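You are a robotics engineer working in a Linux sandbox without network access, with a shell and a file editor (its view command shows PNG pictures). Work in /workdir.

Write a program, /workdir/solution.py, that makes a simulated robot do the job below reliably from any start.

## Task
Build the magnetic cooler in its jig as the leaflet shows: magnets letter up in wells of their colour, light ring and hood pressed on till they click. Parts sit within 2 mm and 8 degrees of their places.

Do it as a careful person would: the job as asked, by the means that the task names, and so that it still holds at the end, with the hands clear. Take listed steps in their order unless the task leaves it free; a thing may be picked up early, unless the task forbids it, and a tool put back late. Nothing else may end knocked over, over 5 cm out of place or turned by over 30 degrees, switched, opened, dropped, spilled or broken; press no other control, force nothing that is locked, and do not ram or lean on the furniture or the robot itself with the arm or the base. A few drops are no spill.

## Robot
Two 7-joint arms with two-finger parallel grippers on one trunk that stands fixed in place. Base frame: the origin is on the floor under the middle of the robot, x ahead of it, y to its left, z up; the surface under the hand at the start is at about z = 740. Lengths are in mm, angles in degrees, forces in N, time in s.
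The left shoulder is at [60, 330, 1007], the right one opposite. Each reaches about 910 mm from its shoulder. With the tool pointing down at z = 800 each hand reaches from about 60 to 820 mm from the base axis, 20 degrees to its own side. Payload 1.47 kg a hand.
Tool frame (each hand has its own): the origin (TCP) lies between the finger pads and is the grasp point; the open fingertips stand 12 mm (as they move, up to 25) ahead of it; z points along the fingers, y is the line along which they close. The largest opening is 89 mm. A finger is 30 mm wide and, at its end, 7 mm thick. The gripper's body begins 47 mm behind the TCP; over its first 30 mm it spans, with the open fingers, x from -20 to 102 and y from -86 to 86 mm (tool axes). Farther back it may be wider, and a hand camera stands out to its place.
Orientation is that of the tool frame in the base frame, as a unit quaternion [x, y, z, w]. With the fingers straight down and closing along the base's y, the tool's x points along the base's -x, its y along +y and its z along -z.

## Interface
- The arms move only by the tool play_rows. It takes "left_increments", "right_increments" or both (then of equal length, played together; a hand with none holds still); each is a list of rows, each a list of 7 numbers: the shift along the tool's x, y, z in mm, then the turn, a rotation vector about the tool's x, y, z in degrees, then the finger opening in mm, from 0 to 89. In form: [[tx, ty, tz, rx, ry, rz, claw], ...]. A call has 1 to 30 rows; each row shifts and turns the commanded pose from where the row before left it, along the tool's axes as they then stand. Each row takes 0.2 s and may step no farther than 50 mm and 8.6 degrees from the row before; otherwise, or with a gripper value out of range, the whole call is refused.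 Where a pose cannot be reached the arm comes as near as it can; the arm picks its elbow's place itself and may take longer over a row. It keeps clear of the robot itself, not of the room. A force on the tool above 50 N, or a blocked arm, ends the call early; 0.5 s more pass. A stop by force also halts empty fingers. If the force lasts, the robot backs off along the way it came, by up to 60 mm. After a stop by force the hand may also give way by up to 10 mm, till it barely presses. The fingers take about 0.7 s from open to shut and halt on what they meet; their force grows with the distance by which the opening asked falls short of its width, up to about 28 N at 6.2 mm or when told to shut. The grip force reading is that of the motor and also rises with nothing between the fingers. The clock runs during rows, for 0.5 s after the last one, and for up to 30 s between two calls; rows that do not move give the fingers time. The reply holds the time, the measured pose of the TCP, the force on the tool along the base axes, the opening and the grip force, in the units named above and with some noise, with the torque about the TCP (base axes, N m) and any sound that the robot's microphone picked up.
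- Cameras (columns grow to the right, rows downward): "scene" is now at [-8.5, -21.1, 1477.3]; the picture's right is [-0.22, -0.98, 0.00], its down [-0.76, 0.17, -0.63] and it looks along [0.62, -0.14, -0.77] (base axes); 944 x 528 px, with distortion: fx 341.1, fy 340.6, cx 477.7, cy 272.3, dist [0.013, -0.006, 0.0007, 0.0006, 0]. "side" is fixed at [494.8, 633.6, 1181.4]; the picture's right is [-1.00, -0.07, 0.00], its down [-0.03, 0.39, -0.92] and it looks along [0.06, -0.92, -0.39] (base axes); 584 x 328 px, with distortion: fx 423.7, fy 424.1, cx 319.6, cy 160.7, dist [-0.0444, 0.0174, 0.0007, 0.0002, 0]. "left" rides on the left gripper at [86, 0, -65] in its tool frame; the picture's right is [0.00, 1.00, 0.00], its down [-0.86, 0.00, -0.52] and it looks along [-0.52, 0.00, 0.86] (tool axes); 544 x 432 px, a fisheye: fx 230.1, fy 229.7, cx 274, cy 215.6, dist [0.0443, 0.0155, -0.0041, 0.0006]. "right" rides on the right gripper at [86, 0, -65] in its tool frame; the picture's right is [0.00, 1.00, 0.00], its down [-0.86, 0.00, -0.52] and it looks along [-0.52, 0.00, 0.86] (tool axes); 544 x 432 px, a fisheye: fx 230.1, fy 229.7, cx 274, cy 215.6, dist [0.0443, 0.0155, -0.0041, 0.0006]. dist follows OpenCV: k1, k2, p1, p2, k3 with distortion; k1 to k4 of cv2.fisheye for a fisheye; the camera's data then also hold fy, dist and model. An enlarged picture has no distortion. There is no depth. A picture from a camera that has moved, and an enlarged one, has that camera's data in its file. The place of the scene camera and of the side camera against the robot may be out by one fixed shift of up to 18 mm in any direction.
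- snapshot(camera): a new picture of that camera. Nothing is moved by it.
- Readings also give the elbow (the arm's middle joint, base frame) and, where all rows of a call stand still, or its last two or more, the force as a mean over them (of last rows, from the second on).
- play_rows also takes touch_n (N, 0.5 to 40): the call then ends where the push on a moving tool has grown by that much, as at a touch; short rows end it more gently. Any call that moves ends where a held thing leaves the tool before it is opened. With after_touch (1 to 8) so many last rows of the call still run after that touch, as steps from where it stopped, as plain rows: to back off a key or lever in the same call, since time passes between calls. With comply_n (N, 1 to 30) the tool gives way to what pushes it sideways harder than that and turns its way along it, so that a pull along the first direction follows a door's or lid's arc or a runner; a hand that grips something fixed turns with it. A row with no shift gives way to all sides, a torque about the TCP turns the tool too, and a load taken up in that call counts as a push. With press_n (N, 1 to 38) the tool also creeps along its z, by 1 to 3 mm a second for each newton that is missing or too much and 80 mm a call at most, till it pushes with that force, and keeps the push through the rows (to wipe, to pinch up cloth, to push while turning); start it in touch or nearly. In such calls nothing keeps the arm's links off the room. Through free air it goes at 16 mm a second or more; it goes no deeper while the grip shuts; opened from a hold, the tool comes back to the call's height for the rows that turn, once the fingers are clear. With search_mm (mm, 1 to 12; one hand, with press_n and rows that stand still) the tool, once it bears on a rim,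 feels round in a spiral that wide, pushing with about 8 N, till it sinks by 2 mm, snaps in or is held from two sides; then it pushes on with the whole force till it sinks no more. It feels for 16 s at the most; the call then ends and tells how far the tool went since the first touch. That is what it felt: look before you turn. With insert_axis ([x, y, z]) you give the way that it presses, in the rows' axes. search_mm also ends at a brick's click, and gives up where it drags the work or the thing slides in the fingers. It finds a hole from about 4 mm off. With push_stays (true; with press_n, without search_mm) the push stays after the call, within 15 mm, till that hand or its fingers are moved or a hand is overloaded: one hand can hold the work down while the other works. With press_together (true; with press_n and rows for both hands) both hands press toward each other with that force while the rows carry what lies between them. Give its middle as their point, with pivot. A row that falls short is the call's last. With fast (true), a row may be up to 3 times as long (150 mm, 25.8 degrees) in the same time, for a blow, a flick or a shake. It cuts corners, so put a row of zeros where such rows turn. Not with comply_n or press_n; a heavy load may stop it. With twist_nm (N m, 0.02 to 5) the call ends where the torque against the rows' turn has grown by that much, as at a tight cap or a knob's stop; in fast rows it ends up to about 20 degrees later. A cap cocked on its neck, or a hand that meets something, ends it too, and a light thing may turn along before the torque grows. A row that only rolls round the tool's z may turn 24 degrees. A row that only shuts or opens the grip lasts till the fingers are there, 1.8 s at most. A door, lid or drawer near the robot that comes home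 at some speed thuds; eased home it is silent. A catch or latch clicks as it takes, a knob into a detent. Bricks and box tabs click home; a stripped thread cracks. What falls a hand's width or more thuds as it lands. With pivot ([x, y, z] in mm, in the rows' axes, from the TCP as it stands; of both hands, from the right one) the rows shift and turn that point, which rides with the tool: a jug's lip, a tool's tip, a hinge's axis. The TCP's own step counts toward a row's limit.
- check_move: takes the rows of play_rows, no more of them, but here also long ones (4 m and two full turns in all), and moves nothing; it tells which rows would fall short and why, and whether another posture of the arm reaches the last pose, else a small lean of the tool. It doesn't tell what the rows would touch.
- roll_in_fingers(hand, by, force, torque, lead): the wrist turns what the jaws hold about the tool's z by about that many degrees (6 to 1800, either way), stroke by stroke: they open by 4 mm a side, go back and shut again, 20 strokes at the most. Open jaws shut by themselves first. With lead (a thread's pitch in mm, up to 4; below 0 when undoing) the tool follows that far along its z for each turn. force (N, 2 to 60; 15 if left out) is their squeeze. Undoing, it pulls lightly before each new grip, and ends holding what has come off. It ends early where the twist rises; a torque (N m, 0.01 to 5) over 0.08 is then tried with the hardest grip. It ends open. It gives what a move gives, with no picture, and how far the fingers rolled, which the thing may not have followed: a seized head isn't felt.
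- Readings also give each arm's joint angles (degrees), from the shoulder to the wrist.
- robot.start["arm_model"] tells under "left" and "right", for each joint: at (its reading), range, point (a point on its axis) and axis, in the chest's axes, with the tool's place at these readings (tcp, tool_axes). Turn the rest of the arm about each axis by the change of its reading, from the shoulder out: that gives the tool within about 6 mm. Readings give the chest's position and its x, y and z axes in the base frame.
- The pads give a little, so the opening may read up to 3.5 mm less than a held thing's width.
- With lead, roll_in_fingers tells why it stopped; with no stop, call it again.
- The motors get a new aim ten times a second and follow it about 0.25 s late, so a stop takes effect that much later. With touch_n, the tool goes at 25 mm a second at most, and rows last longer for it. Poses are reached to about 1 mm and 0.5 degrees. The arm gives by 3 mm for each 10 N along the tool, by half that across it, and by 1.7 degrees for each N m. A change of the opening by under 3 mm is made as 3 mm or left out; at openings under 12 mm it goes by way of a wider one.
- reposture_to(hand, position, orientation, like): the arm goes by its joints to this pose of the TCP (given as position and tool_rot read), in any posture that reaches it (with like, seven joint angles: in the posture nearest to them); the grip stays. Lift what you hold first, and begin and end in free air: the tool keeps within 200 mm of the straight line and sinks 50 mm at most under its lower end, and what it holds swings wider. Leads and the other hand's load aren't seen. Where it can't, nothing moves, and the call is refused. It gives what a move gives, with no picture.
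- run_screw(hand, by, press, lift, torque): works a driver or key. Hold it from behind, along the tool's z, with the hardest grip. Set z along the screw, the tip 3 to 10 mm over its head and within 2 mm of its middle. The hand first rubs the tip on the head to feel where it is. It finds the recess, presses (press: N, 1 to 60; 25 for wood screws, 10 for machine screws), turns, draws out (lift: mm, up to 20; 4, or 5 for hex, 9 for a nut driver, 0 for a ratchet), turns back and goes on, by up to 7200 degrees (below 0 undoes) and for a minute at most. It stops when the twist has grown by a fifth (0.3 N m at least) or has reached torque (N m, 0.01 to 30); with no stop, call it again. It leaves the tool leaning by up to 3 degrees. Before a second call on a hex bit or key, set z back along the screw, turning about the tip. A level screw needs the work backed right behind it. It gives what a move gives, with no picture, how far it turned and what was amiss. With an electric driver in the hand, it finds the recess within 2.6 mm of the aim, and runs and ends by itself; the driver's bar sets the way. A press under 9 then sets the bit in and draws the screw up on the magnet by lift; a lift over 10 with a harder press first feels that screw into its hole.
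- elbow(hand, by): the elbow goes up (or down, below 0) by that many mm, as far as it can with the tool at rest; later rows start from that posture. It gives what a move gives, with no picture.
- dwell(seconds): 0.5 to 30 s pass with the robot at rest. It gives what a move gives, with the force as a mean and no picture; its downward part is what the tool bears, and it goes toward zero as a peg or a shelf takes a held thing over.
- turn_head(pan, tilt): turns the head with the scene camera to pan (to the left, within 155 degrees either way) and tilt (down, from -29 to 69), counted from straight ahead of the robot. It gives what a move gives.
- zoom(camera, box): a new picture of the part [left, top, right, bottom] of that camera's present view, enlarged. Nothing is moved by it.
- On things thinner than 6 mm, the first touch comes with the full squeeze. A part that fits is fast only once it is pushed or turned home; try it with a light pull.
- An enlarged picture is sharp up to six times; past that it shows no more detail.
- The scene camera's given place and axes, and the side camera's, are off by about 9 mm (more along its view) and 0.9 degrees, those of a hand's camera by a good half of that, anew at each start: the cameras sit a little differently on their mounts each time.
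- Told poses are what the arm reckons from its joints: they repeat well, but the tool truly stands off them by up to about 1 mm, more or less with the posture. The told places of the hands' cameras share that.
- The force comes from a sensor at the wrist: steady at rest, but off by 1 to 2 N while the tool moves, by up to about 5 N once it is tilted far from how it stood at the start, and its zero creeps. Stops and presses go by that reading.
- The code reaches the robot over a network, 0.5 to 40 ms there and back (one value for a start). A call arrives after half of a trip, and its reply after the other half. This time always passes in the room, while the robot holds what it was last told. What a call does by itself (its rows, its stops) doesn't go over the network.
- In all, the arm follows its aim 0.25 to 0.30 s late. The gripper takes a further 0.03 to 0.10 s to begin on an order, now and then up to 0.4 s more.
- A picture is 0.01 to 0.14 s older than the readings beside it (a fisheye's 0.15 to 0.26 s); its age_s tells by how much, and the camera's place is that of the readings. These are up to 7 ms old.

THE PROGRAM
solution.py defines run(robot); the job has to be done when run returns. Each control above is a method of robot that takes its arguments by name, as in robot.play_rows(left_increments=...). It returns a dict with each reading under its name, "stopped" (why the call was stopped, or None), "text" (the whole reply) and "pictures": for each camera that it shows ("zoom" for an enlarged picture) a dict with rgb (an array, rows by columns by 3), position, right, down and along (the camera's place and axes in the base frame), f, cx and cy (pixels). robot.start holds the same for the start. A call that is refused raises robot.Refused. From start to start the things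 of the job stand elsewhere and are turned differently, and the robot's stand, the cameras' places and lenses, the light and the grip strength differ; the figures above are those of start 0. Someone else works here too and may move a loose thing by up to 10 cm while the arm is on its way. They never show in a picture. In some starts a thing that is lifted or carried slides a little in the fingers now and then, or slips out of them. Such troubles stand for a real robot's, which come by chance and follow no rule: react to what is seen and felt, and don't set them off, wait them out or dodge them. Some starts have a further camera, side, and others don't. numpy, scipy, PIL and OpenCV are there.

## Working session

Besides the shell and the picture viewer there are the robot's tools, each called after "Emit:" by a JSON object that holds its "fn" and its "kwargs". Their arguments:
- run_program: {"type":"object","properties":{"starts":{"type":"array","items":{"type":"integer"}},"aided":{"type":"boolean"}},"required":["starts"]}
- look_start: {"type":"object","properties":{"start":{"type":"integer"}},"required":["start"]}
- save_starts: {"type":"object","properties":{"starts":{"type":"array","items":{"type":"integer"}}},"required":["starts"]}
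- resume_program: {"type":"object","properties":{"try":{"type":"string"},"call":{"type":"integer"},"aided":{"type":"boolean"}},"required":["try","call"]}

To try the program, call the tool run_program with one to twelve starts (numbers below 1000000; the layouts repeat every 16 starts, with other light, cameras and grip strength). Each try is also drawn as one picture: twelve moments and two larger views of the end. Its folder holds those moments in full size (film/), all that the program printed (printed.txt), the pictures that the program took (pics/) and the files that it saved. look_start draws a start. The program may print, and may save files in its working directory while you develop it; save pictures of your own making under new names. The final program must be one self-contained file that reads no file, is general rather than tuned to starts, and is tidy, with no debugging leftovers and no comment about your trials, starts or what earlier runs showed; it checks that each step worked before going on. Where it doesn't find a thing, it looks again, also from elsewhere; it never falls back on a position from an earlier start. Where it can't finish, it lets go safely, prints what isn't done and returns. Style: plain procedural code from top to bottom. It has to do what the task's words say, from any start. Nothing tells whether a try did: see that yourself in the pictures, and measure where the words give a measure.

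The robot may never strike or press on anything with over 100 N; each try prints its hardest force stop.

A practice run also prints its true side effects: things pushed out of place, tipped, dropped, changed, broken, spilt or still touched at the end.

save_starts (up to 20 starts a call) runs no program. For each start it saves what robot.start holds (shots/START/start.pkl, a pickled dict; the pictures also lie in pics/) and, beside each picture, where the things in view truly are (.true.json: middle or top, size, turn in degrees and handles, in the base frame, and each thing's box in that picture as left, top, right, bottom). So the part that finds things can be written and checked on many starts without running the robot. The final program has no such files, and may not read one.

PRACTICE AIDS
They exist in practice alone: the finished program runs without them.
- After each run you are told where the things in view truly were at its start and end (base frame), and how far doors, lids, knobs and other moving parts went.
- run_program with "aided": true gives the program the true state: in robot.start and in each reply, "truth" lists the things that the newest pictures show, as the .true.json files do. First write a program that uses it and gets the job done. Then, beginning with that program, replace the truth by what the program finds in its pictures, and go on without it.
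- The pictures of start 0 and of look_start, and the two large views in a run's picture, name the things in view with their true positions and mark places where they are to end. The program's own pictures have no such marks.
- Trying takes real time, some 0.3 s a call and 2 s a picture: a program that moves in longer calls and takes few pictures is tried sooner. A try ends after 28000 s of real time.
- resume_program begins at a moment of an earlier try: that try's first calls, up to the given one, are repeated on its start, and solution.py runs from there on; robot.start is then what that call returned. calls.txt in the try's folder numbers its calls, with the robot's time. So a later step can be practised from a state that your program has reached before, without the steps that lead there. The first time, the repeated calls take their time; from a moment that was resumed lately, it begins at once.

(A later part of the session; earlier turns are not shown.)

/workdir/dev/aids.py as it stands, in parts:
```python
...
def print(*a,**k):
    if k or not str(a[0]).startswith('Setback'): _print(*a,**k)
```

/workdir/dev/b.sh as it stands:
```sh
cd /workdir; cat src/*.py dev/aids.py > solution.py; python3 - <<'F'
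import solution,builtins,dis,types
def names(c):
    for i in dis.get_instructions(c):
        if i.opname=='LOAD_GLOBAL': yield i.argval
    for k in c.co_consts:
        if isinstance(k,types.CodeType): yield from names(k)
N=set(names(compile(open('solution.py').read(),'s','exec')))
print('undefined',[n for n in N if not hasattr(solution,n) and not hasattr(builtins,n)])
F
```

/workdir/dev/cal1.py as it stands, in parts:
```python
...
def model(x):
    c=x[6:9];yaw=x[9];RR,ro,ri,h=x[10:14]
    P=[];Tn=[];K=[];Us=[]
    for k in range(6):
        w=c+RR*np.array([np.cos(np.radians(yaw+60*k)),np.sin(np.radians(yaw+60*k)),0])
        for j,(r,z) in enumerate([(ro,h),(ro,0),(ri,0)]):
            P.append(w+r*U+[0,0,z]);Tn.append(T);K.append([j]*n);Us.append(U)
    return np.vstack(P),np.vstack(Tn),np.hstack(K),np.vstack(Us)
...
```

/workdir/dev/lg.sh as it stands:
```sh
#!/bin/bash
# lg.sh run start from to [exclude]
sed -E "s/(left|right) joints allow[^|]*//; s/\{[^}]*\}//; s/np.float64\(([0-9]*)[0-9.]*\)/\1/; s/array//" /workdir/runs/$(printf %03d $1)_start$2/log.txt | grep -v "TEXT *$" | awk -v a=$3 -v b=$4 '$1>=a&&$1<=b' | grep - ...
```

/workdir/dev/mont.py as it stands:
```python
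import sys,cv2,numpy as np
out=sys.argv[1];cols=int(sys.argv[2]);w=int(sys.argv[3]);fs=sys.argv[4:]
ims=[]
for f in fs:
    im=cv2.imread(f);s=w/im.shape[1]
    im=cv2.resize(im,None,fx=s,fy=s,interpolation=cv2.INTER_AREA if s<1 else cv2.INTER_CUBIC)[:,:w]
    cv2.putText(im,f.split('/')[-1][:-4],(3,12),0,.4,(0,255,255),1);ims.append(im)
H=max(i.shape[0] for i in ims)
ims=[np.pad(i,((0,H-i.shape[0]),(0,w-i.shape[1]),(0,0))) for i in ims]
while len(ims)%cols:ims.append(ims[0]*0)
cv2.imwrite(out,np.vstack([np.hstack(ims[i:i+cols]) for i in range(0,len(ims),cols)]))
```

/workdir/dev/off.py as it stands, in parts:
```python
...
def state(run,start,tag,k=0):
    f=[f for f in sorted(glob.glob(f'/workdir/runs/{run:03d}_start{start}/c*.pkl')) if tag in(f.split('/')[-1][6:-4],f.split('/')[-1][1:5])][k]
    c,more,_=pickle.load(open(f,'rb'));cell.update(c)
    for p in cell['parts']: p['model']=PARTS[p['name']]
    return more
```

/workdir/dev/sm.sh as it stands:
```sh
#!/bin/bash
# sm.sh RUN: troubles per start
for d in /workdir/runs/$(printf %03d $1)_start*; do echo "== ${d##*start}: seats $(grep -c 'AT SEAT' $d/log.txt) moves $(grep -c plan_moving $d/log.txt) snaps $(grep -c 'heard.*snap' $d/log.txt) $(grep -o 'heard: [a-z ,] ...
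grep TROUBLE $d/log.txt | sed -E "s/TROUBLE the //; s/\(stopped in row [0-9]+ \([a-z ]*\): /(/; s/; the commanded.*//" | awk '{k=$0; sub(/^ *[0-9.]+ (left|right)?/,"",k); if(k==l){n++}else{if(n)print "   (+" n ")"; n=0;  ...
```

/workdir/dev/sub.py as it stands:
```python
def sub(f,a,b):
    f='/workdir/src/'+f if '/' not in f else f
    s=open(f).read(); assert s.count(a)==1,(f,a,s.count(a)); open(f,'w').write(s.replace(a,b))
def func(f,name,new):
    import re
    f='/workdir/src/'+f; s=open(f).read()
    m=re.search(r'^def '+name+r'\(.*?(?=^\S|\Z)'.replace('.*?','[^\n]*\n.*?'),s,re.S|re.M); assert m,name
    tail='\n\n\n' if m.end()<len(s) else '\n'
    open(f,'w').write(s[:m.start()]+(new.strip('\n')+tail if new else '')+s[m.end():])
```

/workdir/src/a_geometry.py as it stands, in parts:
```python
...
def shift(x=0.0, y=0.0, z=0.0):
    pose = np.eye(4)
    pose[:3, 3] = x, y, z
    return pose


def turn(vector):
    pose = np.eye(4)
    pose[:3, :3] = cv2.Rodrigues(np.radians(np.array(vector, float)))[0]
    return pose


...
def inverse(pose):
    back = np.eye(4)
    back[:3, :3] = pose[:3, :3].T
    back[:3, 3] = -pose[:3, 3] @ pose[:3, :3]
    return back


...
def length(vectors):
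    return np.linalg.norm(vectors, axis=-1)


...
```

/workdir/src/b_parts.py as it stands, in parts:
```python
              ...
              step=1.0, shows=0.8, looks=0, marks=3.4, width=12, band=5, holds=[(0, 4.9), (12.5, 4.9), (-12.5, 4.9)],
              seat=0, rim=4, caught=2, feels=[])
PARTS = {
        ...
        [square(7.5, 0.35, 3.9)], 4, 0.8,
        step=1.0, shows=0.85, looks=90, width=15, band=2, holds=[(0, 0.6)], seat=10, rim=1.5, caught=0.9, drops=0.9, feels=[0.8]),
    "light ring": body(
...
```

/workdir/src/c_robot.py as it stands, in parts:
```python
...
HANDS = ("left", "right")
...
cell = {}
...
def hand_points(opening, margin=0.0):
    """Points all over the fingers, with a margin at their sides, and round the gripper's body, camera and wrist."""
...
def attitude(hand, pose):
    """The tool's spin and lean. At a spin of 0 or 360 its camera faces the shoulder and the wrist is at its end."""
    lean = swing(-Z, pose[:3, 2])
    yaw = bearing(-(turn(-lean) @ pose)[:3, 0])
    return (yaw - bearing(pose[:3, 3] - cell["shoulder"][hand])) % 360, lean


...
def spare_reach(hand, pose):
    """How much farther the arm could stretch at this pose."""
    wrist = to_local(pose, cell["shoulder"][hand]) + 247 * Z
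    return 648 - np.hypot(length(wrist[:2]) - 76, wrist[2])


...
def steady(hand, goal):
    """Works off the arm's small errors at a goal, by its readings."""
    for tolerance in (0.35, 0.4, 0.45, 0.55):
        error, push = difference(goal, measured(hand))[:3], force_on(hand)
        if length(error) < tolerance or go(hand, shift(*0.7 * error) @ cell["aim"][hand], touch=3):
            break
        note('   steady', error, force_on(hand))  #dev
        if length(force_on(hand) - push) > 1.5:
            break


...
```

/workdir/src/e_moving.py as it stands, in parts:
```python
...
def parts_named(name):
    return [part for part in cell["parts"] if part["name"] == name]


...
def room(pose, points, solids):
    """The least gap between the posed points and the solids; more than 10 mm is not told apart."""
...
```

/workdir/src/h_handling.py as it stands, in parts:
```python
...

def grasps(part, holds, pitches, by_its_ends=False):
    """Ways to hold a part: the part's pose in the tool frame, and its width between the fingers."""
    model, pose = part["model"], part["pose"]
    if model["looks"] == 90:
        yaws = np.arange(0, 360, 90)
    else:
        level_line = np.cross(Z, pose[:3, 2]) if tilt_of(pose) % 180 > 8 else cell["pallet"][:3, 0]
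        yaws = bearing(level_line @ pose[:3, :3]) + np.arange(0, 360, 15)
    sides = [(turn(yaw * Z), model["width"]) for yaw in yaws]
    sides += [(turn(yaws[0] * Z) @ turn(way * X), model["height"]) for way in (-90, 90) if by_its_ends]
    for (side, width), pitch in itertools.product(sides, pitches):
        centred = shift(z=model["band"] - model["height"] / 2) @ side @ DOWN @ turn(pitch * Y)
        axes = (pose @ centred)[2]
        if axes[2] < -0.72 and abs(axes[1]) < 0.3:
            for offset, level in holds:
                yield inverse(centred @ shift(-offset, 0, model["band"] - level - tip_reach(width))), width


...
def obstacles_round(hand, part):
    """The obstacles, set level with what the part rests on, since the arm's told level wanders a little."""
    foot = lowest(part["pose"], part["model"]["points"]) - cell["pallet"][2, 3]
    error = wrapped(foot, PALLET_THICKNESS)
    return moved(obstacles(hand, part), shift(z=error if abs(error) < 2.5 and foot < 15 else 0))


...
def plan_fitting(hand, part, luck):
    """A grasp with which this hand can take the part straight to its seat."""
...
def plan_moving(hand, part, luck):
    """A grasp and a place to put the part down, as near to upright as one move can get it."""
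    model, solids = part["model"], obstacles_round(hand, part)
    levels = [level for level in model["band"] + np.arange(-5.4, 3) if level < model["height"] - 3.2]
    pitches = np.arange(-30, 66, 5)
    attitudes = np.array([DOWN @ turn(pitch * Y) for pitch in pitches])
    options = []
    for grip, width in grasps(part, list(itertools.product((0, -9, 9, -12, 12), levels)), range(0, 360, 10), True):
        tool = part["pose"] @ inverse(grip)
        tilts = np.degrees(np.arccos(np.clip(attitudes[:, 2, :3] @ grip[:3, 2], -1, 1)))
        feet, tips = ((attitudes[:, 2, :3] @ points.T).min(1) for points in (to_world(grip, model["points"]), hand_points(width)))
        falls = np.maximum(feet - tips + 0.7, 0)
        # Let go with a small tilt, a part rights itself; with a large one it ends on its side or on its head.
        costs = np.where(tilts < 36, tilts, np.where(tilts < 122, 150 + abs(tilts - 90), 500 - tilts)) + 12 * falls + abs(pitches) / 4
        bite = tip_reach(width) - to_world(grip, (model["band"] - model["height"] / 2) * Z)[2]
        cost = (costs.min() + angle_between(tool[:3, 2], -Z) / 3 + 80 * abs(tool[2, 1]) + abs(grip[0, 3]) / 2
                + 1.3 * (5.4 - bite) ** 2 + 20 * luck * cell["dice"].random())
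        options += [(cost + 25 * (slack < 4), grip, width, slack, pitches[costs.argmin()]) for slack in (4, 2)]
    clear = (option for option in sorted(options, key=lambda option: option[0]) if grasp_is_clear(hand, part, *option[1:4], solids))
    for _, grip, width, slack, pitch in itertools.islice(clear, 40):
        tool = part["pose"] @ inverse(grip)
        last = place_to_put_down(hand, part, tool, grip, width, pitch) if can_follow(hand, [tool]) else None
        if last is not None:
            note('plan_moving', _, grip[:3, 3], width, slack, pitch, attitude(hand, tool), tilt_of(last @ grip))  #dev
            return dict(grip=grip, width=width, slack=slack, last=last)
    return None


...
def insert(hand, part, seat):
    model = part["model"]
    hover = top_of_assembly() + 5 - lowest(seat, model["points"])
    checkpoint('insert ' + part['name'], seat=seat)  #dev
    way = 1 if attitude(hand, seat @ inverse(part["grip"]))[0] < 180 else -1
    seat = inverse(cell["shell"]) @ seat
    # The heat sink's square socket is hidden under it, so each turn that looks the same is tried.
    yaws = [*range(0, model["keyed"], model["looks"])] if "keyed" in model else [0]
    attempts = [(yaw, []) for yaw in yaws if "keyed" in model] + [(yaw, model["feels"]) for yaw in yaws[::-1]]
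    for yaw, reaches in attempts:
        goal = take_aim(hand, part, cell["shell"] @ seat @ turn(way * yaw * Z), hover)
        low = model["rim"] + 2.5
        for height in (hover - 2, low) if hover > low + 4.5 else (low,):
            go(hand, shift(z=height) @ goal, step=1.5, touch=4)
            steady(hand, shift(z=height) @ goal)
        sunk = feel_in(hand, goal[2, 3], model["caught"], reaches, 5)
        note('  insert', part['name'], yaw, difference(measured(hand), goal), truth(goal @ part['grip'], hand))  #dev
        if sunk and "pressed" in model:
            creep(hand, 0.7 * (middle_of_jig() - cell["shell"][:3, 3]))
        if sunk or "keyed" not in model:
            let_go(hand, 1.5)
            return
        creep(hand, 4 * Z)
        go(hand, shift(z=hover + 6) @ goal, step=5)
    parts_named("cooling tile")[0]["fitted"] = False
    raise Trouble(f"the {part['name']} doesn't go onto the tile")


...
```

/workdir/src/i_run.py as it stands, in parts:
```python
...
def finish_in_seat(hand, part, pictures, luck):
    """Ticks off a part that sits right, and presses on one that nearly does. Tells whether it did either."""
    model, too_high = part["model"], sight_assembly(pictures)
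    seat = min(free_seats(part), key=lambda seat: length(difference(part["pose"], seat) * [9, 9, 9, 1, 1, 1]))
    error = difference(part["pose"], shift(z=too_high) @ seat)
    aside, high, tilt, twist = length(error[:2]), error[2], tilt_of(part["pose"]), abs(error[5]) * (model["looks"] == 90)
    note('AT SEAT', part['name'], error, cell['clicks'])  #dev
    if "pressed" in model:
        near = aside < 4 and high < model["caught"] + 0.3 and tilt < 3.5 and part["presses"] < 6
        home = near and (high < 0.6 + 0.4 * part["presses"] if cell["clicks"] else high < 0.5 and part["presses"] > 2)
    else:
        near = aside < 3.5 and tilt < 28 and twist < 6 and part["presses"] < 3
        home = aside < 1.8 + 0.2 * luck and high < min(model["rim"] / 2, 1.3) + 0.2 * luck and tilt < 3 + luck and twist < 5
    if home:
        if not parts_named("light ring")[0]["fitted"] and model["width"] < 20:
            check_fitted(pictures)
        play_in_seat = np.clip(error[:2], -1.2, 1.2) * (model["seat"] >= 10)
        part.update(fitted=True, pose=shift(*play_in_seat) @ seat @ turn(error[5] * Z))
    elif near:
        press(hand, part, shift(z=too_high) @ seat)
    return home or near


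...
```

```bash
cd /workdir/dev && cat > /tmp/e.py <<'F'
from sub import *
sub('b_parts.py','caught=2, feels=[])','caught=2, feels=[0.8])')
sub('b_parts.py','caught=0.9, drops=0.9','caught=1.15, drops=0.9')
sub('i_run.py','aside < 3.5 and tilt < 28 and','aside < 3.5 and tilt < 36 and')
sub('h_handling.py','''    yaws = [*range(0, model["keyed"], model["looks"])] if "keyed" in model else [0]
    attempts = [(yaw, []) for yaw in yaws if "keyed" in model] + [(yaw, model["feels"]) for yaw in yaws[::-1]]
    for yaw, reaches in attempts:
''','''    attempts = [(0, model["feels"])] * 2
    if "keyed" in model:
        yaws = range(0, model["keyed"], model["looks"])
        attempts = [(yaw, []) for yaw in yaws] + [(yaw, model["feels"]) for yaw in yaws[::-1]]
    while attempts:
        yaw, reaches = attempts.pop(0)
''')
sub('h_handling.py','''        if sunk or "keyed" not in model:
''','''        if sunk or not (attempts or "keyed" in model):
''')
F
PYTHONPATH=. python3 /tmp/e.py; bash lg.sh 27 22 564 575 xxx; awk '$2>563&&$2<576' ../runs/027_start22/calls.txt | cut -c1-220; bash lg.sh 27 16 755 780; rm -f /tmp/a.png; ls ../runs/027_start16/film | tail -3; python3 mont.py /tmp/a.png 4 360 ../runs/027_start22/k056[25]*.jpg $(ls ../runs/027_start16/k0765*.jpg | tail -1)
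```

```text
 565.0 pick left cooling tile 0.93 [0.53 0.15 0.01 0. 0.03 0.02] [-0. 0. 23.68] (204, ([0.02, 0.02, -0. ]))
 568.2 steady [0.31 0.22 0.39] [0.3 -1.4 0.1]
 569.2 steady [0.31 0.22 0.19] [0.3 -1.3 0.1]
 570.1 steady [0.31 0.22 0.29] [0.3 -1.2 0.1]
 571.1 steady [-0.99 -0.58 0.19] [0.4 -1.4 0. ]
 572.2 closed 8.1 0.0 [1.1 -2.1 3.4]
 572.2 TROUBLE the cooling tile isn't in the fingers
378 563.4 s snapshot
379 565.0 s play_rows
380 565.3 s zoom
381 567.3 s play_rows
382 568.2 s play_rows
383 569.2 s play_rows
384 570.1 s play_rows
385 571.1 s play_rows
386 572.2 s play_rows
387 573.1 s play_rows
388 574.7 s play_rows
389 575.7 s dwell
 765.5 inspect left copper block [40.41 0.08 0.42 0.65] [647.54 138.37 751.82] 40.41 T[647.0, 139.0, 752.0] T41 Y143.0 [740.0, 765.0]
 765.5 colour 0.46
 765.5 marked 13.71 0.88
 765.5 TROUBLE the left hand can't get at the copper block
09_786s.png
10_874s.png
11_981s.png
```

View /tmp/a.png

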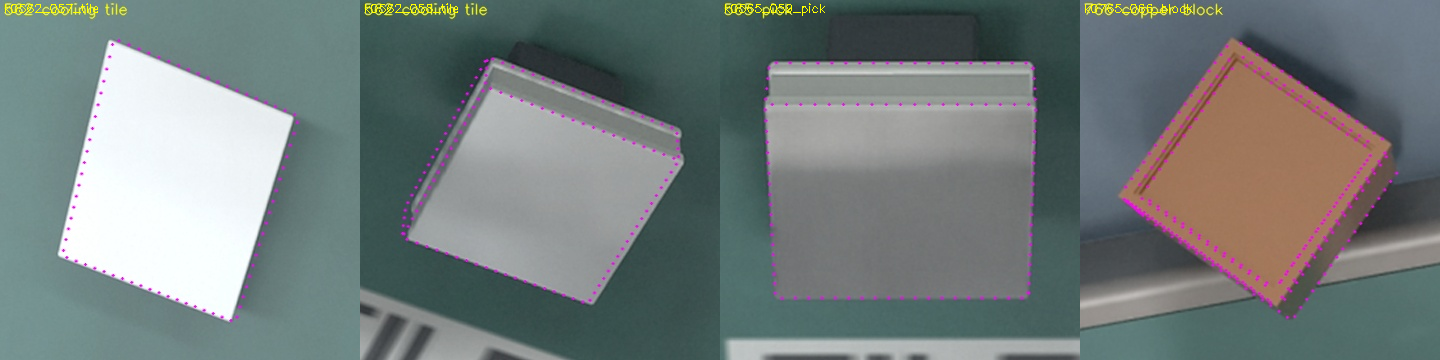

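```bash
cd /workdir/dev && cat > /tmp/e.py <<'F'
from sub import *
sub('h_handling.py','abs(axes[1]) < 0.3:','abs(axes[1]) < 0.6:')
sub('c_robot.py','for tolerance in (0.35, 0.4, 0.45, 0.55):','for tolerance in (0.3, 0.4, 0.45, 0.5, 0.6, 0.6):')
sub('c_robot.py','if length(error) < tolerance or','if length(error * [1, 1, 0.5]) < tolerance or')
F
PYTHONPATH=. python3 /tmp/e.py; cat > t3.py <<'F'
exec(open('off.py').read())
state(27,16,'copper_block',1)
def can_follow(*a): return True
def note(*a): print(*a)
part=parts_named('copper block')[0]
for hand in HANDS:
    t0=time.time();pl=plan_fitting(hand,part,0) or plan_moving(hand,part,0)
    if pl: tool=part['pose']@inverse(pl['grip']);print(hand,list(pl),pl['grip'][:3,3],attitude(hand,tool),spare_reach(hand,tool))
    print(time.time()-t0)
F
python3 t3.py;  X="steady\|free \|mount \| cal \|assembly\|bear \|fitted\|marked\|closed\|pressed\|held\|feel_in\|found [^rb]"; bash lg.sh 27 16 85 260 "$X" | cut -c1-150;  bash lg.sh 27 16 545 620 "$X\|found r" | cut -c1-150
```

```text
2.245603084564209
0.8578915596008301
 87.5 touch left 763.76
 88.5 bias [0.09 -0.24 -0.06]
 88.5 found ring fan 0.49/0.01 [722. -169. 760.]
 88.5 found red magnet 0.37 [718. 15. 762.]
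 88.5 found red magnet 0.32 [682. 44. 762.]
 88.5 found red magnet 0.30/0.07 [663. -263. 762.]
 88.5 found blue magnet 0.35 [570. 129. 762.]
 88.5 found blue magnet 0.29 [528. -148. 762.]
 88.5 found blue magnet 0.29/0.08 [571. -189. 762.]
 109.8 inspect right red magnet [0.18 0.82 0.82] [663.07 -263.68 756.93] 0.0 T[663.0, -263.0, 757.0] T0 Y-176.0 [752.0, 762.0]
 109.8 colour 0.81
 111.8 pick right red magnet 0.82 [0.31 -0.2 0.01 -0. -0.02 -0. ] [0. -0. 24.92] (278, ([0., -0., 0.]))
 139.7 insert red magnet 0 [0.45 0.38 3.02 0.28 -0.09 -0.14] T[626.0, -198.0, 772.0] T1 Y-177.0 [767.0, 777.0]
 145.8 inspect right red magnet [0.58 0.54 0.53 0.56 0.54] [625.43 -199.02 769.5 ] 0.0 T[625.0, -199.0, 769.0] T0 Y179.0 [764.0, 774.0]
 145.8 colour 0.87
 145.8 AT SEAT red magnet [0.05 0.1 -0.12 0.03 0.01 -0.11] False
 171.3 inspect left red magnet [0.15 0.79 0.79] [718.63 14.76 757.03] 0.0 T[718.0, 15.0, 757.0] T0 Y57.0 [752.0, 762.0]
 171.3 colour 0.8
 174.9 pick left red magnet 0.17 [-2.16 -0.94 -0.01 -0. 0. 0. ] [0. 0. 24.92] (41, ([1.85, -6.71, 0. ]))
 174.9 TROUBLE the red magnet is no longer there
 181.8 inspect left red magnet [7.57 0.19 0.17 0.3 0. ] [724.36 16.88 747.56] 7.57 T[682.0, 45.0, 757.0] T0 Y138.0 [752.0, 762.0]
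 201.8 found ring fan 0.49/0.01 [721. -168. 760.]
 201.8 found red magnet 0.33 [692. -68. 762.]
 201.8 found red magnet 0.32/0.05 [682. 44. 762.]
 201.8 found blue magnet 0.34 [570. 128. 762.]
 201.8 found blue magnet 0.28 [570. -189. 762.]
 201.8 found blue magnet 0.27/0.09 [527. -148. 762.]
 201.8 TROUBLE the red magnet wasn't where it was last seen
 230.4 inspect left red magnet [0.06 0.83 0.83] [692.87 -68.07 757.09] 0.0 T[693.0, -68.0, 757.0] T0 Y54.0 [752.0, 762.0]
 230.4 colour 0.83
 235.1 pick left red magnet 0.8 [0.29 0.05 0. -0. -0.01 -0. ] [12.5 0. 24.92] (182, ([-3.45, -6.1 , 0. ]))
 561.6 found blue magnet 0.17/0.09 [569. 129. 762.]
 561.6 TROUBLE the blue magnet wasn't where it was last seen
 585.2 inspect right blue magnet [89.56 0.16 0.35 0.75] [568.13 134.46 745.6 ] 89.56 T[568.0, 135.0, 746.0] T90 Y0.0 [739.0, 753.0]
 585.2 colour 0.59
 585.2 plan_moving 186.67 [12. -0. 19.62] 12 2 0 (46, ([0.44, -0. , 0. ])) 90.0
 608.1 pick right blue magnet 0.83 [0.47 0.85 0. -0.01 0. 0.03] [12. -0. 19.62] (46, ([0.44, -0. , 0. ]))
```

```bash
cd /workdir/dev && cat > t3.py <<'F'
exec(open('off.py').read())
state(27,16,'copper_block',1)
def can_follow(*a): return True
def note(*a): print(*a)
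part=parts_named('copper block')[0];model=part['model'];print(part['pose'],cell['pallet'][:3,3])
levels = [level for level in model["band"] + np.arange(-5.4, 3) if level < model["height"] - 3.2];print(levels)
for hand in HANDS:
    solids=obstacles_round(hand,part);R=[]
    for grip,width in grasps(part, list(itertools.product((0, -9, 9, -12, 12), levels)), range(0, 360, 10),True):
        tool=part['pose']@inverse(grip)
        r=min([room(tool,hand_points(width,1),solids)]+[room(tool @ shift(z=-back), hand_points(width + 4, 1), solids) for back in (0, 8, 20)])
        R.append((r,width,grip[:3,3],attitude(hand,tool),spare_reach(hand,tool),tool[2,1]))
    R.sort(key=lambda r:-r[0]);print(hand,len(R),sum(r[0]>.2 for r in R))
    for r in R[:8]: print('%.1f'%r[0],r[1],r[2],'%.0f'%r[3][0],r[3][1],'%.0f %.2f'%r[4:])
F
python3 t3.py
```

```text
[[ -0.7   -0.71  -0.01 647.54]
 [  0.54  -0.54   0.65 138.37]
 [ -0.47   0.45   0.76 751.82]
 [  0.     0.     0.     1.  ]] [ 585.25 -180.47  751.76]
[np.float64(0.34999999999999964), np.float64(1.3499999999999996), np.float64(2.3499999999999996), np.float64(3.3499999999999996), np.float64(4.35), np.float64(5.35), np.float64(6.35), np.float64(7.35)]
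left 1120 0
-1.9 18 [-0.   0.  26.7] 138 [ 8.76 37.35 -0.  ] -80 0.45
-2.4 18 [-0.   0.  26.7] 79 [  8.86 -38.53   0.  ] 231 -0.47
-2.7 18 [ 0.   0.  25.7] 138 [ 8.76 37.35 -0.  ] -79 0.45
-3.1 18 [ 0.   0.  25.7] 79 [  8.86 -38.53   0.  ] 230 -0.47
-3.5 18 [-0.   0.  24.7] 138 [ 8.76 37.35 -0.  ] -78 0.45
-3.7 18 [ 9.   0.  26.7] 138 [ 8.76 37.35 -0.  ] -74 0.45
-3.9 18 [ 9.   0.  25.7] 138 [ 8.76 37.35 -0.  ] -74 0.45
-3.9 18 [-0.   0.  24.7] 79 [  8.86 -38.53   0.  ] 229 -0.47
right 1120 0
-1.9 18 [-0.   0.  26.7] 83 [ 8.76 37.35 -0.  ] -151 0.45
-2.4 18 [-0.   0.  26.7] 21 [  8.86 -38.53   0.  ] 107 -0.47
-2.7 18 [ 0.   0.  25.7] 83 [ 8.76 37.35 -0.  ] -151 0.45
-3.1 18 [ 0.   0.  25.7] 21 [  8.86 -38.53   0.  ] 106 -0.47
-3.5 18 [-0.   0.  24.7] 83 [ 8.76 37.35 -0.  ] -150 0.45
-3.7 18 [ 9.   0.  26.7] 82 [ 8.76 37.35 -0.  ] -152 0.45
-3.9 18 [ 9.   0.  25.7] 82 [ 8.76 37.35 -0.  ] -151 0.45
-3.9 18 [-0.   0.  24.7] 21 [  8.86 -38.53   0.  ] 106 -0.47
```

```bash
cd /workdir/dev && cat > /tmp/e.py <<'F'
from sub import *
sub('h_handling.py','def grasps(part, holds, pitches, by_its_ends=False):','def grasps(part, holds, pitches, anyhow=False):')
sub('h_handling.py','''    sides += [(turn(yaws[0] * Z) @ turn(way * X), model["height"]) for way in (-90, 90) if by_its_ends]
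''','''    if anyhow:  # also by its top and foot, or by two corners
        sides += [(turn(yaws[0] * Z) @ turn(way * X), model["height"]) for way in (-90, 90)]
        sides += [(turn((yaw + 45) * Z), round(1.4 * model["width"])) for yaw in yaws if model["looks"] == 90]
''')
sub('h_handling.py','+ 1.3 * (5.4 - bite) ** 2 + 20','+ 1.3 * (5.4 - bite) ** 2 + 30 * (width > model["width"]) + 20')
F
PYTHONPATH=. python3 /tmp/e.py; cat > t3.py <<'F'
exec(open('off.py').read())
state(27,16,'copper_block',1)
def can_follow(*a): return True
def note(*a): print(*a)
part=parts_named('copper block')[0]
for hand in HANDS:
    t0=time.time();pl=plan_fitting(hand,part,0) or plan_moving(hand,part,0)
    print(time.time()-t0)
F
python3 t3.py; bash b.sh
```

```text
plan_moving 67.54554649856452 [12.   -0.   19.59] 25 4 -30 (np.float64(107.40598514129334), array([ 9.59, -0.59,  0.  ])) 20.00000000000001
0.6083173751831055
plan_moving 80.87559724282147 [12.    0.   19.59] 25 4 -30 (np.float64(51.27129031827106), array([19.59, -0.56,  0.  ])) 29.999999999999993
0.4316556453704834
undefined []
```

Emit:
{"fn": "run_program", "kwargs": {"starts": [32,33,34,35,40,43,44,46,47], "aided": true}}

```text
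start 32: the program ran to its end; ended at 1230 s after 840 calls; force stops 0; side effects: none; picture: runs/028_start32/film.png
truly, at the start (base frame, mm): disc magnet middle [718.0, 15.0, 757.0], turned 57.0 degrees; disc magnet middle [571.0, -189.0, 757.0], turned -19.0 degrees; disc magnet middle [663.0, -263.0, 757.0], turned -176.0 degrees; disc magnet middle [568.0, 135.0, 746.0], turned 0.0 degrees; disc magnet middle [682.0, 45.0, 757.0], turned 138.0 degrees; disc magnet middle [526.0, -149.0, 757.0], turned -109.0 degrees; copper block middle [647.0, 138.0, 752.0], turned 143.0 degrees; cooling tile middle [655.0, -50.0, 762.0], turned -90.0 degrees; heat sink middle [680.0, -476.0, 762.0], turned -9.0 degrees; ring fan middle [722.0, -168.0, 756.0], turned 161.0 degrees; light ring middle [466.0, -120.0, 758.0], turned -14.0 degrees; grille hood middle [412.0, -288.0, 763.0], turned 150.0 degrees; cooler pallet middle [585.0, -180.0, 752.0], turned -90.0 degrees; cooler shell middle [625.0, -180.0, 764.0], turned -90.0 degrees; green-sealed box middle [698.0, 285.0, 807.0], turned -90.0 degrees; red-sealed box middle [756.0, 283.0, 807.0], turned -90.0 degrees
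truly, at the end (base frame, mm): disc magnet middle [609.0, -171.0, 769.0], turned 27.0 degrees; disc magnet middle [626.0, -161.0, 769.0], turned -2.0 degrees; disc magnet middle [627.0, -199.0, 769.0], turned -177.0 degrees; disc magnet middle [610.0, -190.0, 769.0], turned -53.0 degrees; disc magnet middle [642.0, -170.0, 769.0], turned 64.0 degrees; disc magnet middle [643.0, -189.0, 769.0], turned 152.0 degrees; copper block middle [626.0, -180.0, 770.0], turned 91.0 degrees; cooling tile middle [626.0, -180.0, 776.0], turned -89.0 degrees; heat sink middle [626.0, -180.0, 786.0], turned 0.0 degrees; ring fan middle [626.0, -180.0, 793.0], turned 161.0 degrees; light ring middle [626.0, -180.0, 770.0], turned -28.0 degrees; grille hood middle [626.0, -180.0, 786.0], turned 92.0 degrees; green-sealed box middle [698.0, 285.0, 807.0], turned -90.0 degrees; export carton back bottom flap middle [696.0, 535.0, 751.0], turned to 0.0 degrees (shut 90.0, open 0.0); export carton right bottom flap middle [700.0, 505.0, 744.0], turned to -0.0 degrees (shut 90.0, open 0.0); red-sealed box middle [756.0, 283.0, 807.0], turned -90.0 degrees
truly, parts that move: export carton back bottom flap turns from 90 (shut) to 0 (open) degrees: 0 at the start, 0 to 0 on the way, 0 at the end; export carton right bottom flap turns from 90 (shut) to 0 (open) degrees: -0 at the start, -0 to -0 on the way, -0 at the end
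The cooler is built.

start 33: the program did not end by itself; ended at 31 s after 29 calls; force stops 0; side effects: none; picture: runs/028_start33/film.png
truly, at the start (base frame, mm): disc magnet middle [522.0, -202.0, 757.0], turned -94.0 degrees; disc magnet middle [547.0, -65.0, 757.0], turned 125.0 degrees; disc magnet middle [636.0, -177.0, 757.0], turned 68.0 degrees; disc magnet middle [470.0, -100.0, 757.0], turned -57.0 degrees; disc magnet middle [426.0, 29.0, 757.0], turned -80.0 degrees; disc magnet middle [616.0, 56.0, 757.0], turned -129.0 degrees; copper block middle [381.0, 121.0, 759.0], turned 132.0 degrees; cooling tile middle [555.0, 0.0, 762.0], turned -90.0 degrees; heat sink middle [448.0, -292.0, 762.0], turned -35.0 degrees; ring fan middle [404.0, -371.0, 756.0], turned -126.0 degrees; light ring middle [365.0, -222.0, 758.0], turned -103.0 degrees; grille hood middle [606.0, -363.0, 766.0], turned -102.0 degrees; cooler shell middle [525.0, -130.0, 764.0], turned -90.0 degrees; cooler pallet middle [485.0, -130.0, 752.0], turned -90.0 degrees; green-sealed box middle [598.0, 335.0, 807.0], turned -90.0 degrees; red-sealed box middle [656.0, 333.0, 807.0], turned -90.0 degrees
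truly, at the end (base frame, mm): disc magnet middle [522.0, -202.0, 757.0], turned -94.0 degrees; disc magnet middle [547.0, -65.0, 757.0], turned 125.0 degrees; disc magnet middle [636.0, -177.0, 757.0], turned 68.0 degrees; disc magnet middle [470.0, -100.0, 757.0], turned -57.0 degrees; disc magnet middle [426.0, 29.0, 757.0], turned -80.0 degrees; disc magnet middle [616.0, 56.0, 757.0], turned -129.0 degrees; copper block middle [381.0, 121.0, 759.0], turned 132.0 degrees; cooling tile middle [555.0, 0.0, 762.0], turned -90.0 degrees; heat sink middle [448.0, -292.0, 762.0], turned -35.0 degrees; ring fan middle [404.0, -371.0, 756.0], turned -126.0 degrees; light ring middle [365.0, -222.0, 758.0], turned -103.0 degrees; grille hood middle [606.0, -363.0, 766.0], turned -102.0 degrees; cooler shell middle [525.0, -130.0, 764.0], turned -90.0 degrees; cooler pallet middle [485.0, -130.0, 752.0], turned -90.0 degrees; green-sealed box middle [598.0, 335.0, 807.0], turned -90.0 degrees; cooler leaflet middle [804.0, -20.0, 873.0], turned -78.0 degrees
truly, parts that move: export carton right bottom flap turns from 90 (shut) to 0 (open) degrees: -0 at the start, -0 to -0 on the way, -0 at the end; export carton back bottom flap turns from 90 (shut) to 0 (open) degrees: 0 at the start, 0 to 0 on the way, 0 at the end

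start 34: the program ran to its end; ended at 1497 s after 1071 calls; force stops 0; side effects: none; picture: runs/028_start34/film.png
truly, at the start (base frame, mm): disc magnet middle [546.0, 44.0, 757.0], turned 60.0 degrees; disc magnet middle [585.0, 215.0, 757.0], turned 63.0 degrees; disc magnet middle [385.0, -103.0, 757.0], turned 51.0 degrees; disc magnet middle [470.0, 169.0, 758.0], turned 92.0 degrees; disc magnet middle [367.0, -51.0, 757.0], turned -178.0 degrees; disc magnet middle [475.0, 267.0, 757.0], turned -163.0 degrees; copper block middle [551.0, 137.0, 758.0], turned -106.0 degrees; cooling tile middle [555.0, 100.0, 762.0], turned -90.0 degrees; heat sink middle [447.0, -300.0, 762.0], turned 178.0 degrees; ring fan middle [486.0, -169.0, 756.0], turned 48.0 degrees; light ring middle [357.0, -199.0, 758.0], turned -127.0 degrees; grille hood middle [548.0, -316.0, 766.0], turned 70.0 degrees; cooler shell middle [525.0, -30.0, 764.0], turned -90.0 degrees; cooler pallet middle [485.0, -30.0, 752.0], turned -90.0 degrees; green-sealed box middle [598.0, 435.0, 807.0], turned -90.0 degrees; red-sealed box middle [656.0, 433.0, 807.0], turned -90.0 degrees
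truly, at the end (base frame, mm): disc magnet middle [542.0, -20.0, 769.0], turned 58.0 degrees; disc magnet middle [542.0, -39.0, 769.0], turned -169.0 degrees; disc magnet middle [510.0, -20.0, 769.0], turned 79.0 degrees; disc magnet middle [526.0, -11.0, 769.0], turned 64.0 degrees; disc magnet middle [526.0, -49.0, 769.0], turned -179.0 degrees; disc magnet middle [509.0, -39.0, 769.0], turned -164.0 degrees; copper block middle [526.0, -30.0, 770.0], turned -180.0 degrees; cooling tile middle [526.0, -30.0, 776.0], turned -179.0 degrees; heat sink middle [526.0, -30.0, 786.0], turned -179.0 degrees; ring fan middle [526.0, -30.0, 793.0], turned 70.0 degrees; light ring middle [526.0, -30.0, 770.0], turned -113.0 degrees; grille hood middle [526.0, -30.0, 786.0], turned 98.0 degrees; green-sealed box middle [598.0, 435.0, 807.0], turned -90.0 degrees; red-sealed box middle [656.0, 433.0, 807.0], turned -90.0 degrees; blue-sealed box middle [714.0, 435.0, 807.0], turned -90.0 degrees; ribbed foam stand middle [685.0, 435.0, 757.0], turned -90.0 degrees
The cooler is built.

start 35: the program ran to its end; ended at 1287 s after 890 calls; force stops 0; side effects: none; picture: runs/028_start35/film.png
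truly, at the start (base frame, mm): disc magnet middle [488.0, -145.0, 757.0], turned 117.0 degrees; disc magnet middle [584.0, 136.0, 757.0], turned 36.0 degrees; disc magnet middle [702.0, 15.0, 745.0], turned -67.0 degrees; disc magnet middle [541.0, -186.0, 757.0], turned 133.0 degrees; disc magnet middle [592.0, -60.0, 757.0], turned 49.0 degrees; disc magnet middle [639.0, 104.0, 757.0], turned 50.0 degrees; copper block middle [526.0, 23.0, 759.0], turned 84.0 degrees; cooling tile middle [605.0, 0.0, 762.0], turned -90.0 degrees; heat sink middle [665.0, -159.0, 762.0], turned 13.0 degrees; ring fan middle [663.0, -61.0, 756.0], turned -23.0 degrees; light ring middle [472.0, -214.0, 758.0], turned -5.0 degrees; grille hood middle [367.0, -258.0, 764.0], turned 75.0 degrees; green-sealed box middle [648.0, 335.0, 807.0], turned -90.0 degrees; cooler pallet middle [535.0, -130.0, 752.0], turned -90.0 degrees; cooler shell middle [575.0, -130.0, 764.0], turned -90.0 degrees; red-sealed box middle [706.0, 333.0, 807.0], turned -90.0 degrees
truly, at the end (base frame, mm): disc magnet middle [592.0, -120.0, 769.0], turned 113.0 degrees; disc magnet middle [559.0, -139.0, 769.0], turned -127.0 degrees; disc magnet middle [575.0, -149.0, 769.0], turned -7.0 degrees; disc magnet middle [592.0, -139.0, 769.0], turned 78.0 degrees; disc magnet middle [559.0, -120.0, 769.0], turned 52.0 degrees; disc magnet middle [575.0, -111.0, 769.0], turned 52.0 degrees; copper block middle [575.0, -130.0, 770.0], turned -90.0 degrees; cooling tile middle [576.0, -130.0, 776.0], turned -90.0 degrees; heat sink middle [576.0, -129.0, 786.0], turned 0.0 degrees; ring fan middle [576.0, -129.0, 793.0], turned -21.0 degrees; light ring middle [575.0, -130.0, 770.0], turned -6.0 degrees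; grille hood middle [575.0, -130.0, 786.0], turned 44.0 degrees; green-sealed box middle [648.0, 335.0, 807.0], turned -90.0 degrees; export carton right bottom flap middle [650.0, 555.0, 744.0], turned to -0.0 degrees (shut 90.0, open 0.0); red-sealed box middle [706.0, 333.0, 807.0], turned -90.0 degrees; export carton back bottom flap middle [646.0, 585.0, 751.0], turned to 0.0 degrees (shut 90.0, open 0.0)
truly, parts that move: export carton right bottom flap turns from 90 (shut) to 0 (open) degrees: -0 at the start, -0 to -0 on the way, -0 at the end; export carton back bottom flap turns from 90 (shut) to 0 (open) degrees: 0 at the start, 0 to 0 on the way, 0 at the end
The cooler is built.

start 40: the program ran to its end; ended at 1131 s after 792 calls; force stops 0; side effects: none; picture: runs/028_start40/film.png
truly, at the start (base frame, mm): disc magnet middle [403.0, 74.0, 757.0], turned -79.0 degrees; disc magnet middle [588.0, 85.0, 757.0], turned -147.0 degrees; disc magnet middle [649.0, -96.0, 757.0], turned -54.0 degrees; disc magnet middle [663.0, 24.0, 757.0], turned 128.0 degrees; disc magnet middle [652.0, -259.0, 757.0], turned -130.0 degrees; disc magnet middle [587.0, -187.0, 757.0], turned -51.0 degrees; copper block middle [486.0, -174.0, 758.0], turned -45.0 degrees; cooling tile middle [605.0, 0.0, 762.0], turned -90.0 degrees; heat sink middle [364.0, -119.0, 758.0], turned 18.0 degrees; ring fan middle [676.0, -417.0, 756.0], turned -43.0 degrees; light ring middle [470.0, 61.0, 759.0], turned 93.0 degrees; grille hood middle [566.0, -354.0, 766.0], turned -29.0 degrees; green-sealed box middle [648.0, 335.0, 807.0], turned -90.0 degrees; cooler shell middle [575.0, -130.0, 764.0], turned -90.0 degrees; cooler pallet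 middle [535.0, -130.0, 752.0], turned -90.0 degrees; red-sealed box middle [706.0, 333.0, 807.0], turned -90.0 degrees
truly, at the end (base frame, mm): disc magnet middle [559.0, -120.0, 769.0], turned -122.0 degrees; disc magnet middle [576.0, -110.0, 769.0], turned 80.0 degrees; disc magnet middle [592.0, -120.0, 769.0], turned -53.0 degrees; disc magnet middle [559.0, -139.0, 769.0], turned 111.0 degrees; disc magnet middle [576.0, -148.0, 769.0], turned -132.0 degrees; disc magnet middle [592.0, -138.0, 769.0], turned -125.0 degrees; copper block middle [576.0, -129.0, 770.0], turned -90.0 degrees; cooling tile middle [576.0, -129.0, 776.0], turned -180.0 degrees; heat sink middle [576.0, -129.0, 786.0], turned -90.0 degrees; ring fan middle [576.0, -130.0, 793.0], turned -13.0 degrees; light ring middle [576.0, -129.0, 770.0], turned 121.0 degrees; grille hood middle [576.0, -129.0, 786.0], turned -3.0 degrees; green-sealed box middle [648.0, 335.0, 807.0], turned -90.0 degrees; export carton right bottom flap middle [650.0, 555.0, 744.0], turned to -0.0 degrees (shut 90.0, open 0.0); red-sealed box middle [706.0, 333.0, 807.0], turned -90.0 degrees; export carton back bottom flap middle [646.0, 585.0, 751.0], turned to 0.0 degrees (shut 90.0, open 0.0)
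truly, parts that move: export carton right bottom flap turns from 90 (shut) to 0 (open) degrees: -0 at the start, -0 to -0 on the way, -0 at the end; export carton back bottom flap turns from 90 (shut) to 0 (open) degrees: 0 at the start, 0 to 0 on the way, 0 at the end
The cooler is built.

start 43: the program did not end by itself; ended at 45 s after 31 calls; force stops 0; side effects: none; picture: runs/028_start43/film.png
truly, at the start (base frame, mm): disc magnet middle [522.0, 210.0, 757.0], turned -104.0 degrees; disc magnet middle [710.0, 175.0, 757.0], turned 159.0 degrees; disc magnet middle [561.0, 251.0, 757.0], turned -105.0 degrees; disc magnet middle [567.0, -91.0, 757.0], turned -7.0 degrees; disc magnet middle [604.0, -78.0, 757.0], turned 2.0 degrees; disc magnet middle [462.0, 276.0, 757.0], turned -36.0 degrees; copper block middle [419.0, 123.0, 749.0], turned 90.0 degrees; cooling tile middle [655.0, 150.0, 762.0], turned -90.0 degrees; heat sink middle [726.0, -90.0, 762.0], turned 134.0 degrees; ring fan middle [441.0, 54.0, 756.0], turned 24.0 degrees; light ring middle [731.0, -177.0, 758.0], turned -4.0 degrees; grille hood middle [589.0, -173.0, 766.0], turned 38.0 degrees; cooler pallet middle [585.0, 20.0, 752.0], turned -90.0 degrees; cooler shell middle [625.0, 20.0, 764.0], turned -90.0 degrees; green-sealed box middle [698.0, 485.0, 807.0], turned -90.0 degrees; red-sealed box middle [756.0, 483.0, 807.0], turned -90.0 degrees
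truly, at the end (base frame, mm): disc magnet middle [522.0, 210.0, 757.0], turned -104.0 degrees; disc magnet middle [710.0, 175.0, 757.0], turned 159.0 degrees; disc magnet middle [561.0, 251.0, 757.0], turned -105.0 degrees; disc magnet middle [567.0, -91.0, 757.0], turned -7.0 degrees; disc magnet middle [604.0, -78.0, 757.0], turned 2.0 degrees; disc magnet middle [462.0, 276.0, 757.0], turned -36.0 degrees; copper block middle [419.0, 123.0, 749.0], turned 90.0 degrees; cooling tile middle [655.0, 150.0, 762.0], turned -90.0 degrees; heat sink middle [726.0, -90.0, 762.0], turned 134.0 degrees; ring fan middle [441.0, 54.0, 756.0], turned 24.0 degrees; light ring middle [731.0, -177.0, 758.0], turned -4.0 degrees; grille hood middle [589.0, -173.0, 766.0], turned 38.0 degrees; cooler shell middle [625.0, 20.0, 764.0], turned -90.0 degrees; cooler pallet middle [585.0, 20.0, 752.0], turned -90.0 degrees; cooler leaflet middle [901.0, 60.0, 873.0], turned -90.0 degrees; green-sealed box middle [698.0, 485.0, 807.0], turned -90.0 degrees

start 44: the program ran to its end; ended at 986 s after 701 calls; force stops 0; side effects: none; picture: runs/028_start44/film.png
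truly, at the start (base frame, mm): disc magnet middle [736.0, 68.0, 757.0], turned -32.0 degrees; disc magnet middle [430.0, 64.0, 757.0], turned 120.0 degrees; disc magnet middle [598.0, 10.0, 757.0], turned -94.0 degrees; disc magnet middle [574.0, -163.0, 757.0], turned -149.0 degrees; disc magnet middle [676.0, 149.0, 757.0], turned -45.0 degrees; disc magnet middle [466.0, 41.0, 757.0], turned 71.0 degrees; copper block middle [605.0, 77.0, 758.0], turned -174.0 degrees; cooling tile middle [655.0, 0.0, 762.0], turned -90.0 degrees; heat sink middle [505.0, -186.0, 762.0], turned 154.0 degrees; ring fan middle [728.0, -146.0, 756.0], turned 9.0 degrees; light ring middle [663.0, -324.0, 758.0], turned 94.0 degrees; grille hood middle [724.0, -53.0, 766.0], turned -179.0 degrees; cooler pallet middle [585.0, -130.0, 752.0], turned -90.0 degrees; cooler shell middle [625.0, -130.0, 764.0], turned -90.0 degrees; green-sealed box middle [698.0, 335.0, 807.0], turned -90.0 degrees; red-sealed box middle [756.0, 333.0, 807.0], turned -90.0 degrees
truly, at the end (base frame, mm): disc magnet middle [643.0, -120.0, 769.0], turned -15.0 degrees; disc magnet middle [626.0, -111.0, 769.0], turned -30.0 degrees; disc magnet middle [610.0, -120.0, 769.0], turned -65.0 degrees; disc magnet middle [643.0, -139.0, 769.0], turned -161.0 degrees; disc magnet middle [626.0, -148.0, 769.0], turned -131.0 degrees; disc magnet middle [609.0, -139.0, 769.0], turned 37.0 degrees; copper block middle [626.0, -129.0, 770.0], turned -179.0 degrees; cooling tile middle [626.0, -129.0, 776.0], turned -89.0 degrees; heat sink middle [626.0, -129.0, 786.0], turned -180.0 degrees; ring fan middle [626.0, -129.0, 793.0], turned 8.0 degrees; light ring middle [626.0, -129.0, 770.0], turned 140.0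 degrees; grille hood middle [626.0, -129.0, 786.0], turned -151.0 degrees; green-sealed box middle [698.0, 335.0, 807.0], turned -90.0 degrees; export carton right bottom flap middle [700.0, 555.0, 744.0], turned to -0.0 degrees (shut 90.0, open 0.0); export carton back bottom flap middle [696.0, 585.0, 751.0], turned to 0.0 degrees (shut 90.0, open 0.0); red-sealed box middle [756.0, 333.0, 807.0], turned -90.0 degrees
truly, parts that move: export carton right bottom flap turns from 90 (shut) to 0 (open) degrees: -0 at the start, -0 to -0 on the way, -0 at the end; export carton back bottom flap turns from 90 (shut) to 0 (open) degrees: 0 at the start, 0 to 0 on the way, 0 at the end
The cooler is built.

start 46: the program ran to its end; ended at 1275 s after 900 calls; force stops 0; side effects: none; picture: runs/028_start46/film.png
truly, at the start (base frame, mm): disc magnet middle [298.0, 78.0, 745.0], turned -127.0 degrees; disc magnet middle [613.0, 130.0, 757.0], turned -79.0 degrees; disc magnet middle [340.0, 155.0, 757.0], turned 62.0 degrees; disc magnet middle [382.0, -156.0, 757.0], turned 144.0 degrees; disc magnet middle [359.0, 32.0, 757.0], turned -61.0 degrees; disc magnet middle [370.0, 223.0, 757.0], turned 62.0 degrees; copper block middle [438.0, -60.0, 758.0], turned 164.0 degrees; cooling tile middle [555.0, 50.0, 762.0], turned -90.0 degrees; heat sink middle [599.0, -325.0, 762.0], turned -145.0 degrees; ring fan middle [328.0, -268.0, 756.0], turned -32.0 degrees; light ring middle [501.0, -388.0, 758.0], turned 54.0 degrees; grille hood middle [591.0, -170.0, 766.0], turned -127.0 degrees; cooler shell middle [525.0, -80.0, 764.0], turned -90.0 degrees; cooler pallet middle [485.0, -80.0, 752.0], turned -90.0 degrees; green-sealed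 box middle [598.0, 385.0, 807.0], turned -90.0 degrees; red-sealed box middle [656.0, 383.0, 807.0], turned -90.0 degrees
truly, at the end (base frame, mm): disc magnet middle [509.0, -71.0, 769.0], turned -127.0 degrees; disc magnet middle [525.0, -61.0, 769.0], turned -49.0 degrees; disc magnet middle [542.0, -70.0, 769.0], turned 34.0 degrees; disc magnet middle [542.0, -89.0, 769.0], turned 119.0 degrees; disc magnet middle [526.0, -99.0, 769.0], turned -92.0 degrees; disc magnet middle [509.0, -89.0, 769.0], turned -84.0 degrees; copper block middle [526.0, -80.0, 770.0], turned -178.0 degrees; cooling tile middle [525.0, -80.0, 776.0], turned 92.0 degrees; heat sink middle [525.0, -80.0, 786.0], turned -88.0 degrees; ring fan middle [525.0, -80.0, 793.0], turned -16.0 degrees; light ring middle [526.0, -80.0, 770.0], turned 85.0 degrees; grille hood middle [526.0, -80.0, 786.0], turned -89.0 degrees; green-sealed box middle [598.0, 385.0, 807.0], turned -90.0 degrees; red-sealed box middle [656.0, 383.0, 807.0], turned -90.0 degrees; blue-sealed box middle [714.0, 385.0, 807.0], turned -90.0 degrees; export carton right bottom flap middle [600.0, 605.0, 744.0], turned to -0.0 degrees (shut 90.0, open 0.0)
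truly, parts that move: export carton right bottom flap turns from 90 (shut) to 0 (open) degrees: -0 at the start, -0 to -0 on the way, -0 at the end
The cooler is built.

start 47: the program did not end by itself; ended at 36 s after 27 calls; force stops 0; side effects: none; picture: runs/028_start47/film.png
truly, at the start (base frame, mm): disc magnet middle [409.0, -156.0, 757.0], turned -10.0 degrees; disc magnet middle [640.0, 105.0, 757.0], turned -60.0 degrees; disc magnet middle [589.0, 162.0, 757.0], turned 158.0 degrees; disc magnet middle [601.0, 108.0, 757.0], turned -177.0 degrees; disc magnet middle [430.0, -305.0, 757.0], turned -128.0 degrees; disc magnet middle [598.0, -46.0, 757.0], turned 0.0 degrees; copper block middle [706.0, -133.0, 750.0], turned 27.0 degrees; cooling tile middle [605.0, 0.0, 762.0], turned -90.0 degrees; heat sink middle [368.0, -221.0, 760.0], turned 16.0 degrees; ring fan middle [537.0, 15.0, 757.0], turned -170.0 degrees; light ring middle [431.0, -68.0, 758.0], turned 120.0 degrees; grille hood middle [465.0, -231.0, 766.0], turned 76.0 degrees; cooler pallet middle [535.0, -130.0, 752.0], turned -90.0 degrees; cooler shell middle [575.0, -130.0, 764.0], turned -90.0 degrees; green-sealed box middle [648.0, 335.0, 807.0], turned -90.0 degrees; red-sealed box middle [706.0, 333.0, 807.0], turned -90.0 degrees
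truly, at the end (base frame, mm): disc magnet middle [409.0, -156.0, 757.0], turned -10.0 degrees; disc magnet middle [640.0, 105.0, 757.0], turned -60.0 degrees; disc magnet middle [589.0, 162.0, 757.0], turned 158.0 degrees; disc magnet middle [601.0, 108.0, 757.0], turned -177.0 degrees; disc magnet middle [430.0, -305.0, 757.0], turned -128.0 degrees; disc magnet middle [598.0, -46.0, 757.0], turned 0.0 degrees; copper block middle [706.0, -133.0, 750.0], turned 27.0 degrees; cooling tile middle [605.0, 0.0, 762.0], turned -90.0 degrees; heat sink middle [368.0, -221.0, 760.0], turned 16.0 degrees; ring fan middle [537.0, 15.0, 757.0], turned -170.0 degrees; light ring middle [431.0, -68.0, 758.0], turned 120.0 degrees; grille hood middle [465.0, -231.0, 766.0], turned 76.0 degrees; cooler shell middle [575.0, -130.0, 764.0], turned -90.0 degrees; cooler pallet middle [535.0, -130.0, 752.0], turned -90.0 degrees; cooler leaflet middle [852.0, -168.0, 873.0], turned -95.0 degrees; green-sealed box middle [648.0, 335.0, 807.0], turned -90.0 degrees
truly, parts that move: export carton right bottom flap turns from 90 (shut) to 0 (open) degrees: -0 at the start, -0 to -0 on the way, -0 at the end; export carton back bottom flap turns from 90 (shut) to 0 (open) degrees: 0 at the start, 0 to 0 on the way, 0 at the end
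```

```bash
cd /workdir && bash dev/sm.sh 28
```

```text
== 32: seats 15 moves 4 snaps 2 
 460.1 blue magnet wasn't where it was last seen
== 33: seats 0 moves 0 snaps 0 
== 34: seats 19 moves 0 snaps 2 
 291.5 red magnet wasn't where it was last seen
== 35: seats 18 moves 1 snaps 2 
 647.2 right arm didn't get to its goal (the held thing left the tool
   (+1)
== 40: seats 15 moves 0 snaps 2 
 553.3 copper block wasn't where it was last seen
 717.1 right arm didn't get to its goal (the held thing left the tool
 741.3 light ring wasn't where it was last seen
== 43: seats 0 moves 0 snaps 0 
== 44: seats 14 moves 1 snaps 2 
 139.2 red magnet wasn't where it was last seen
== 46: seats 15 moves 3 snaps 2 
 193.2 red magnet wasn't where it was last seen
 793.0 right arm didn't get to its goal (the held thing left the tool
   (+1)
 902.4 cooling tile wasn't where it was last seen
== 47: seats 0 moves 0 snaps 0 
```

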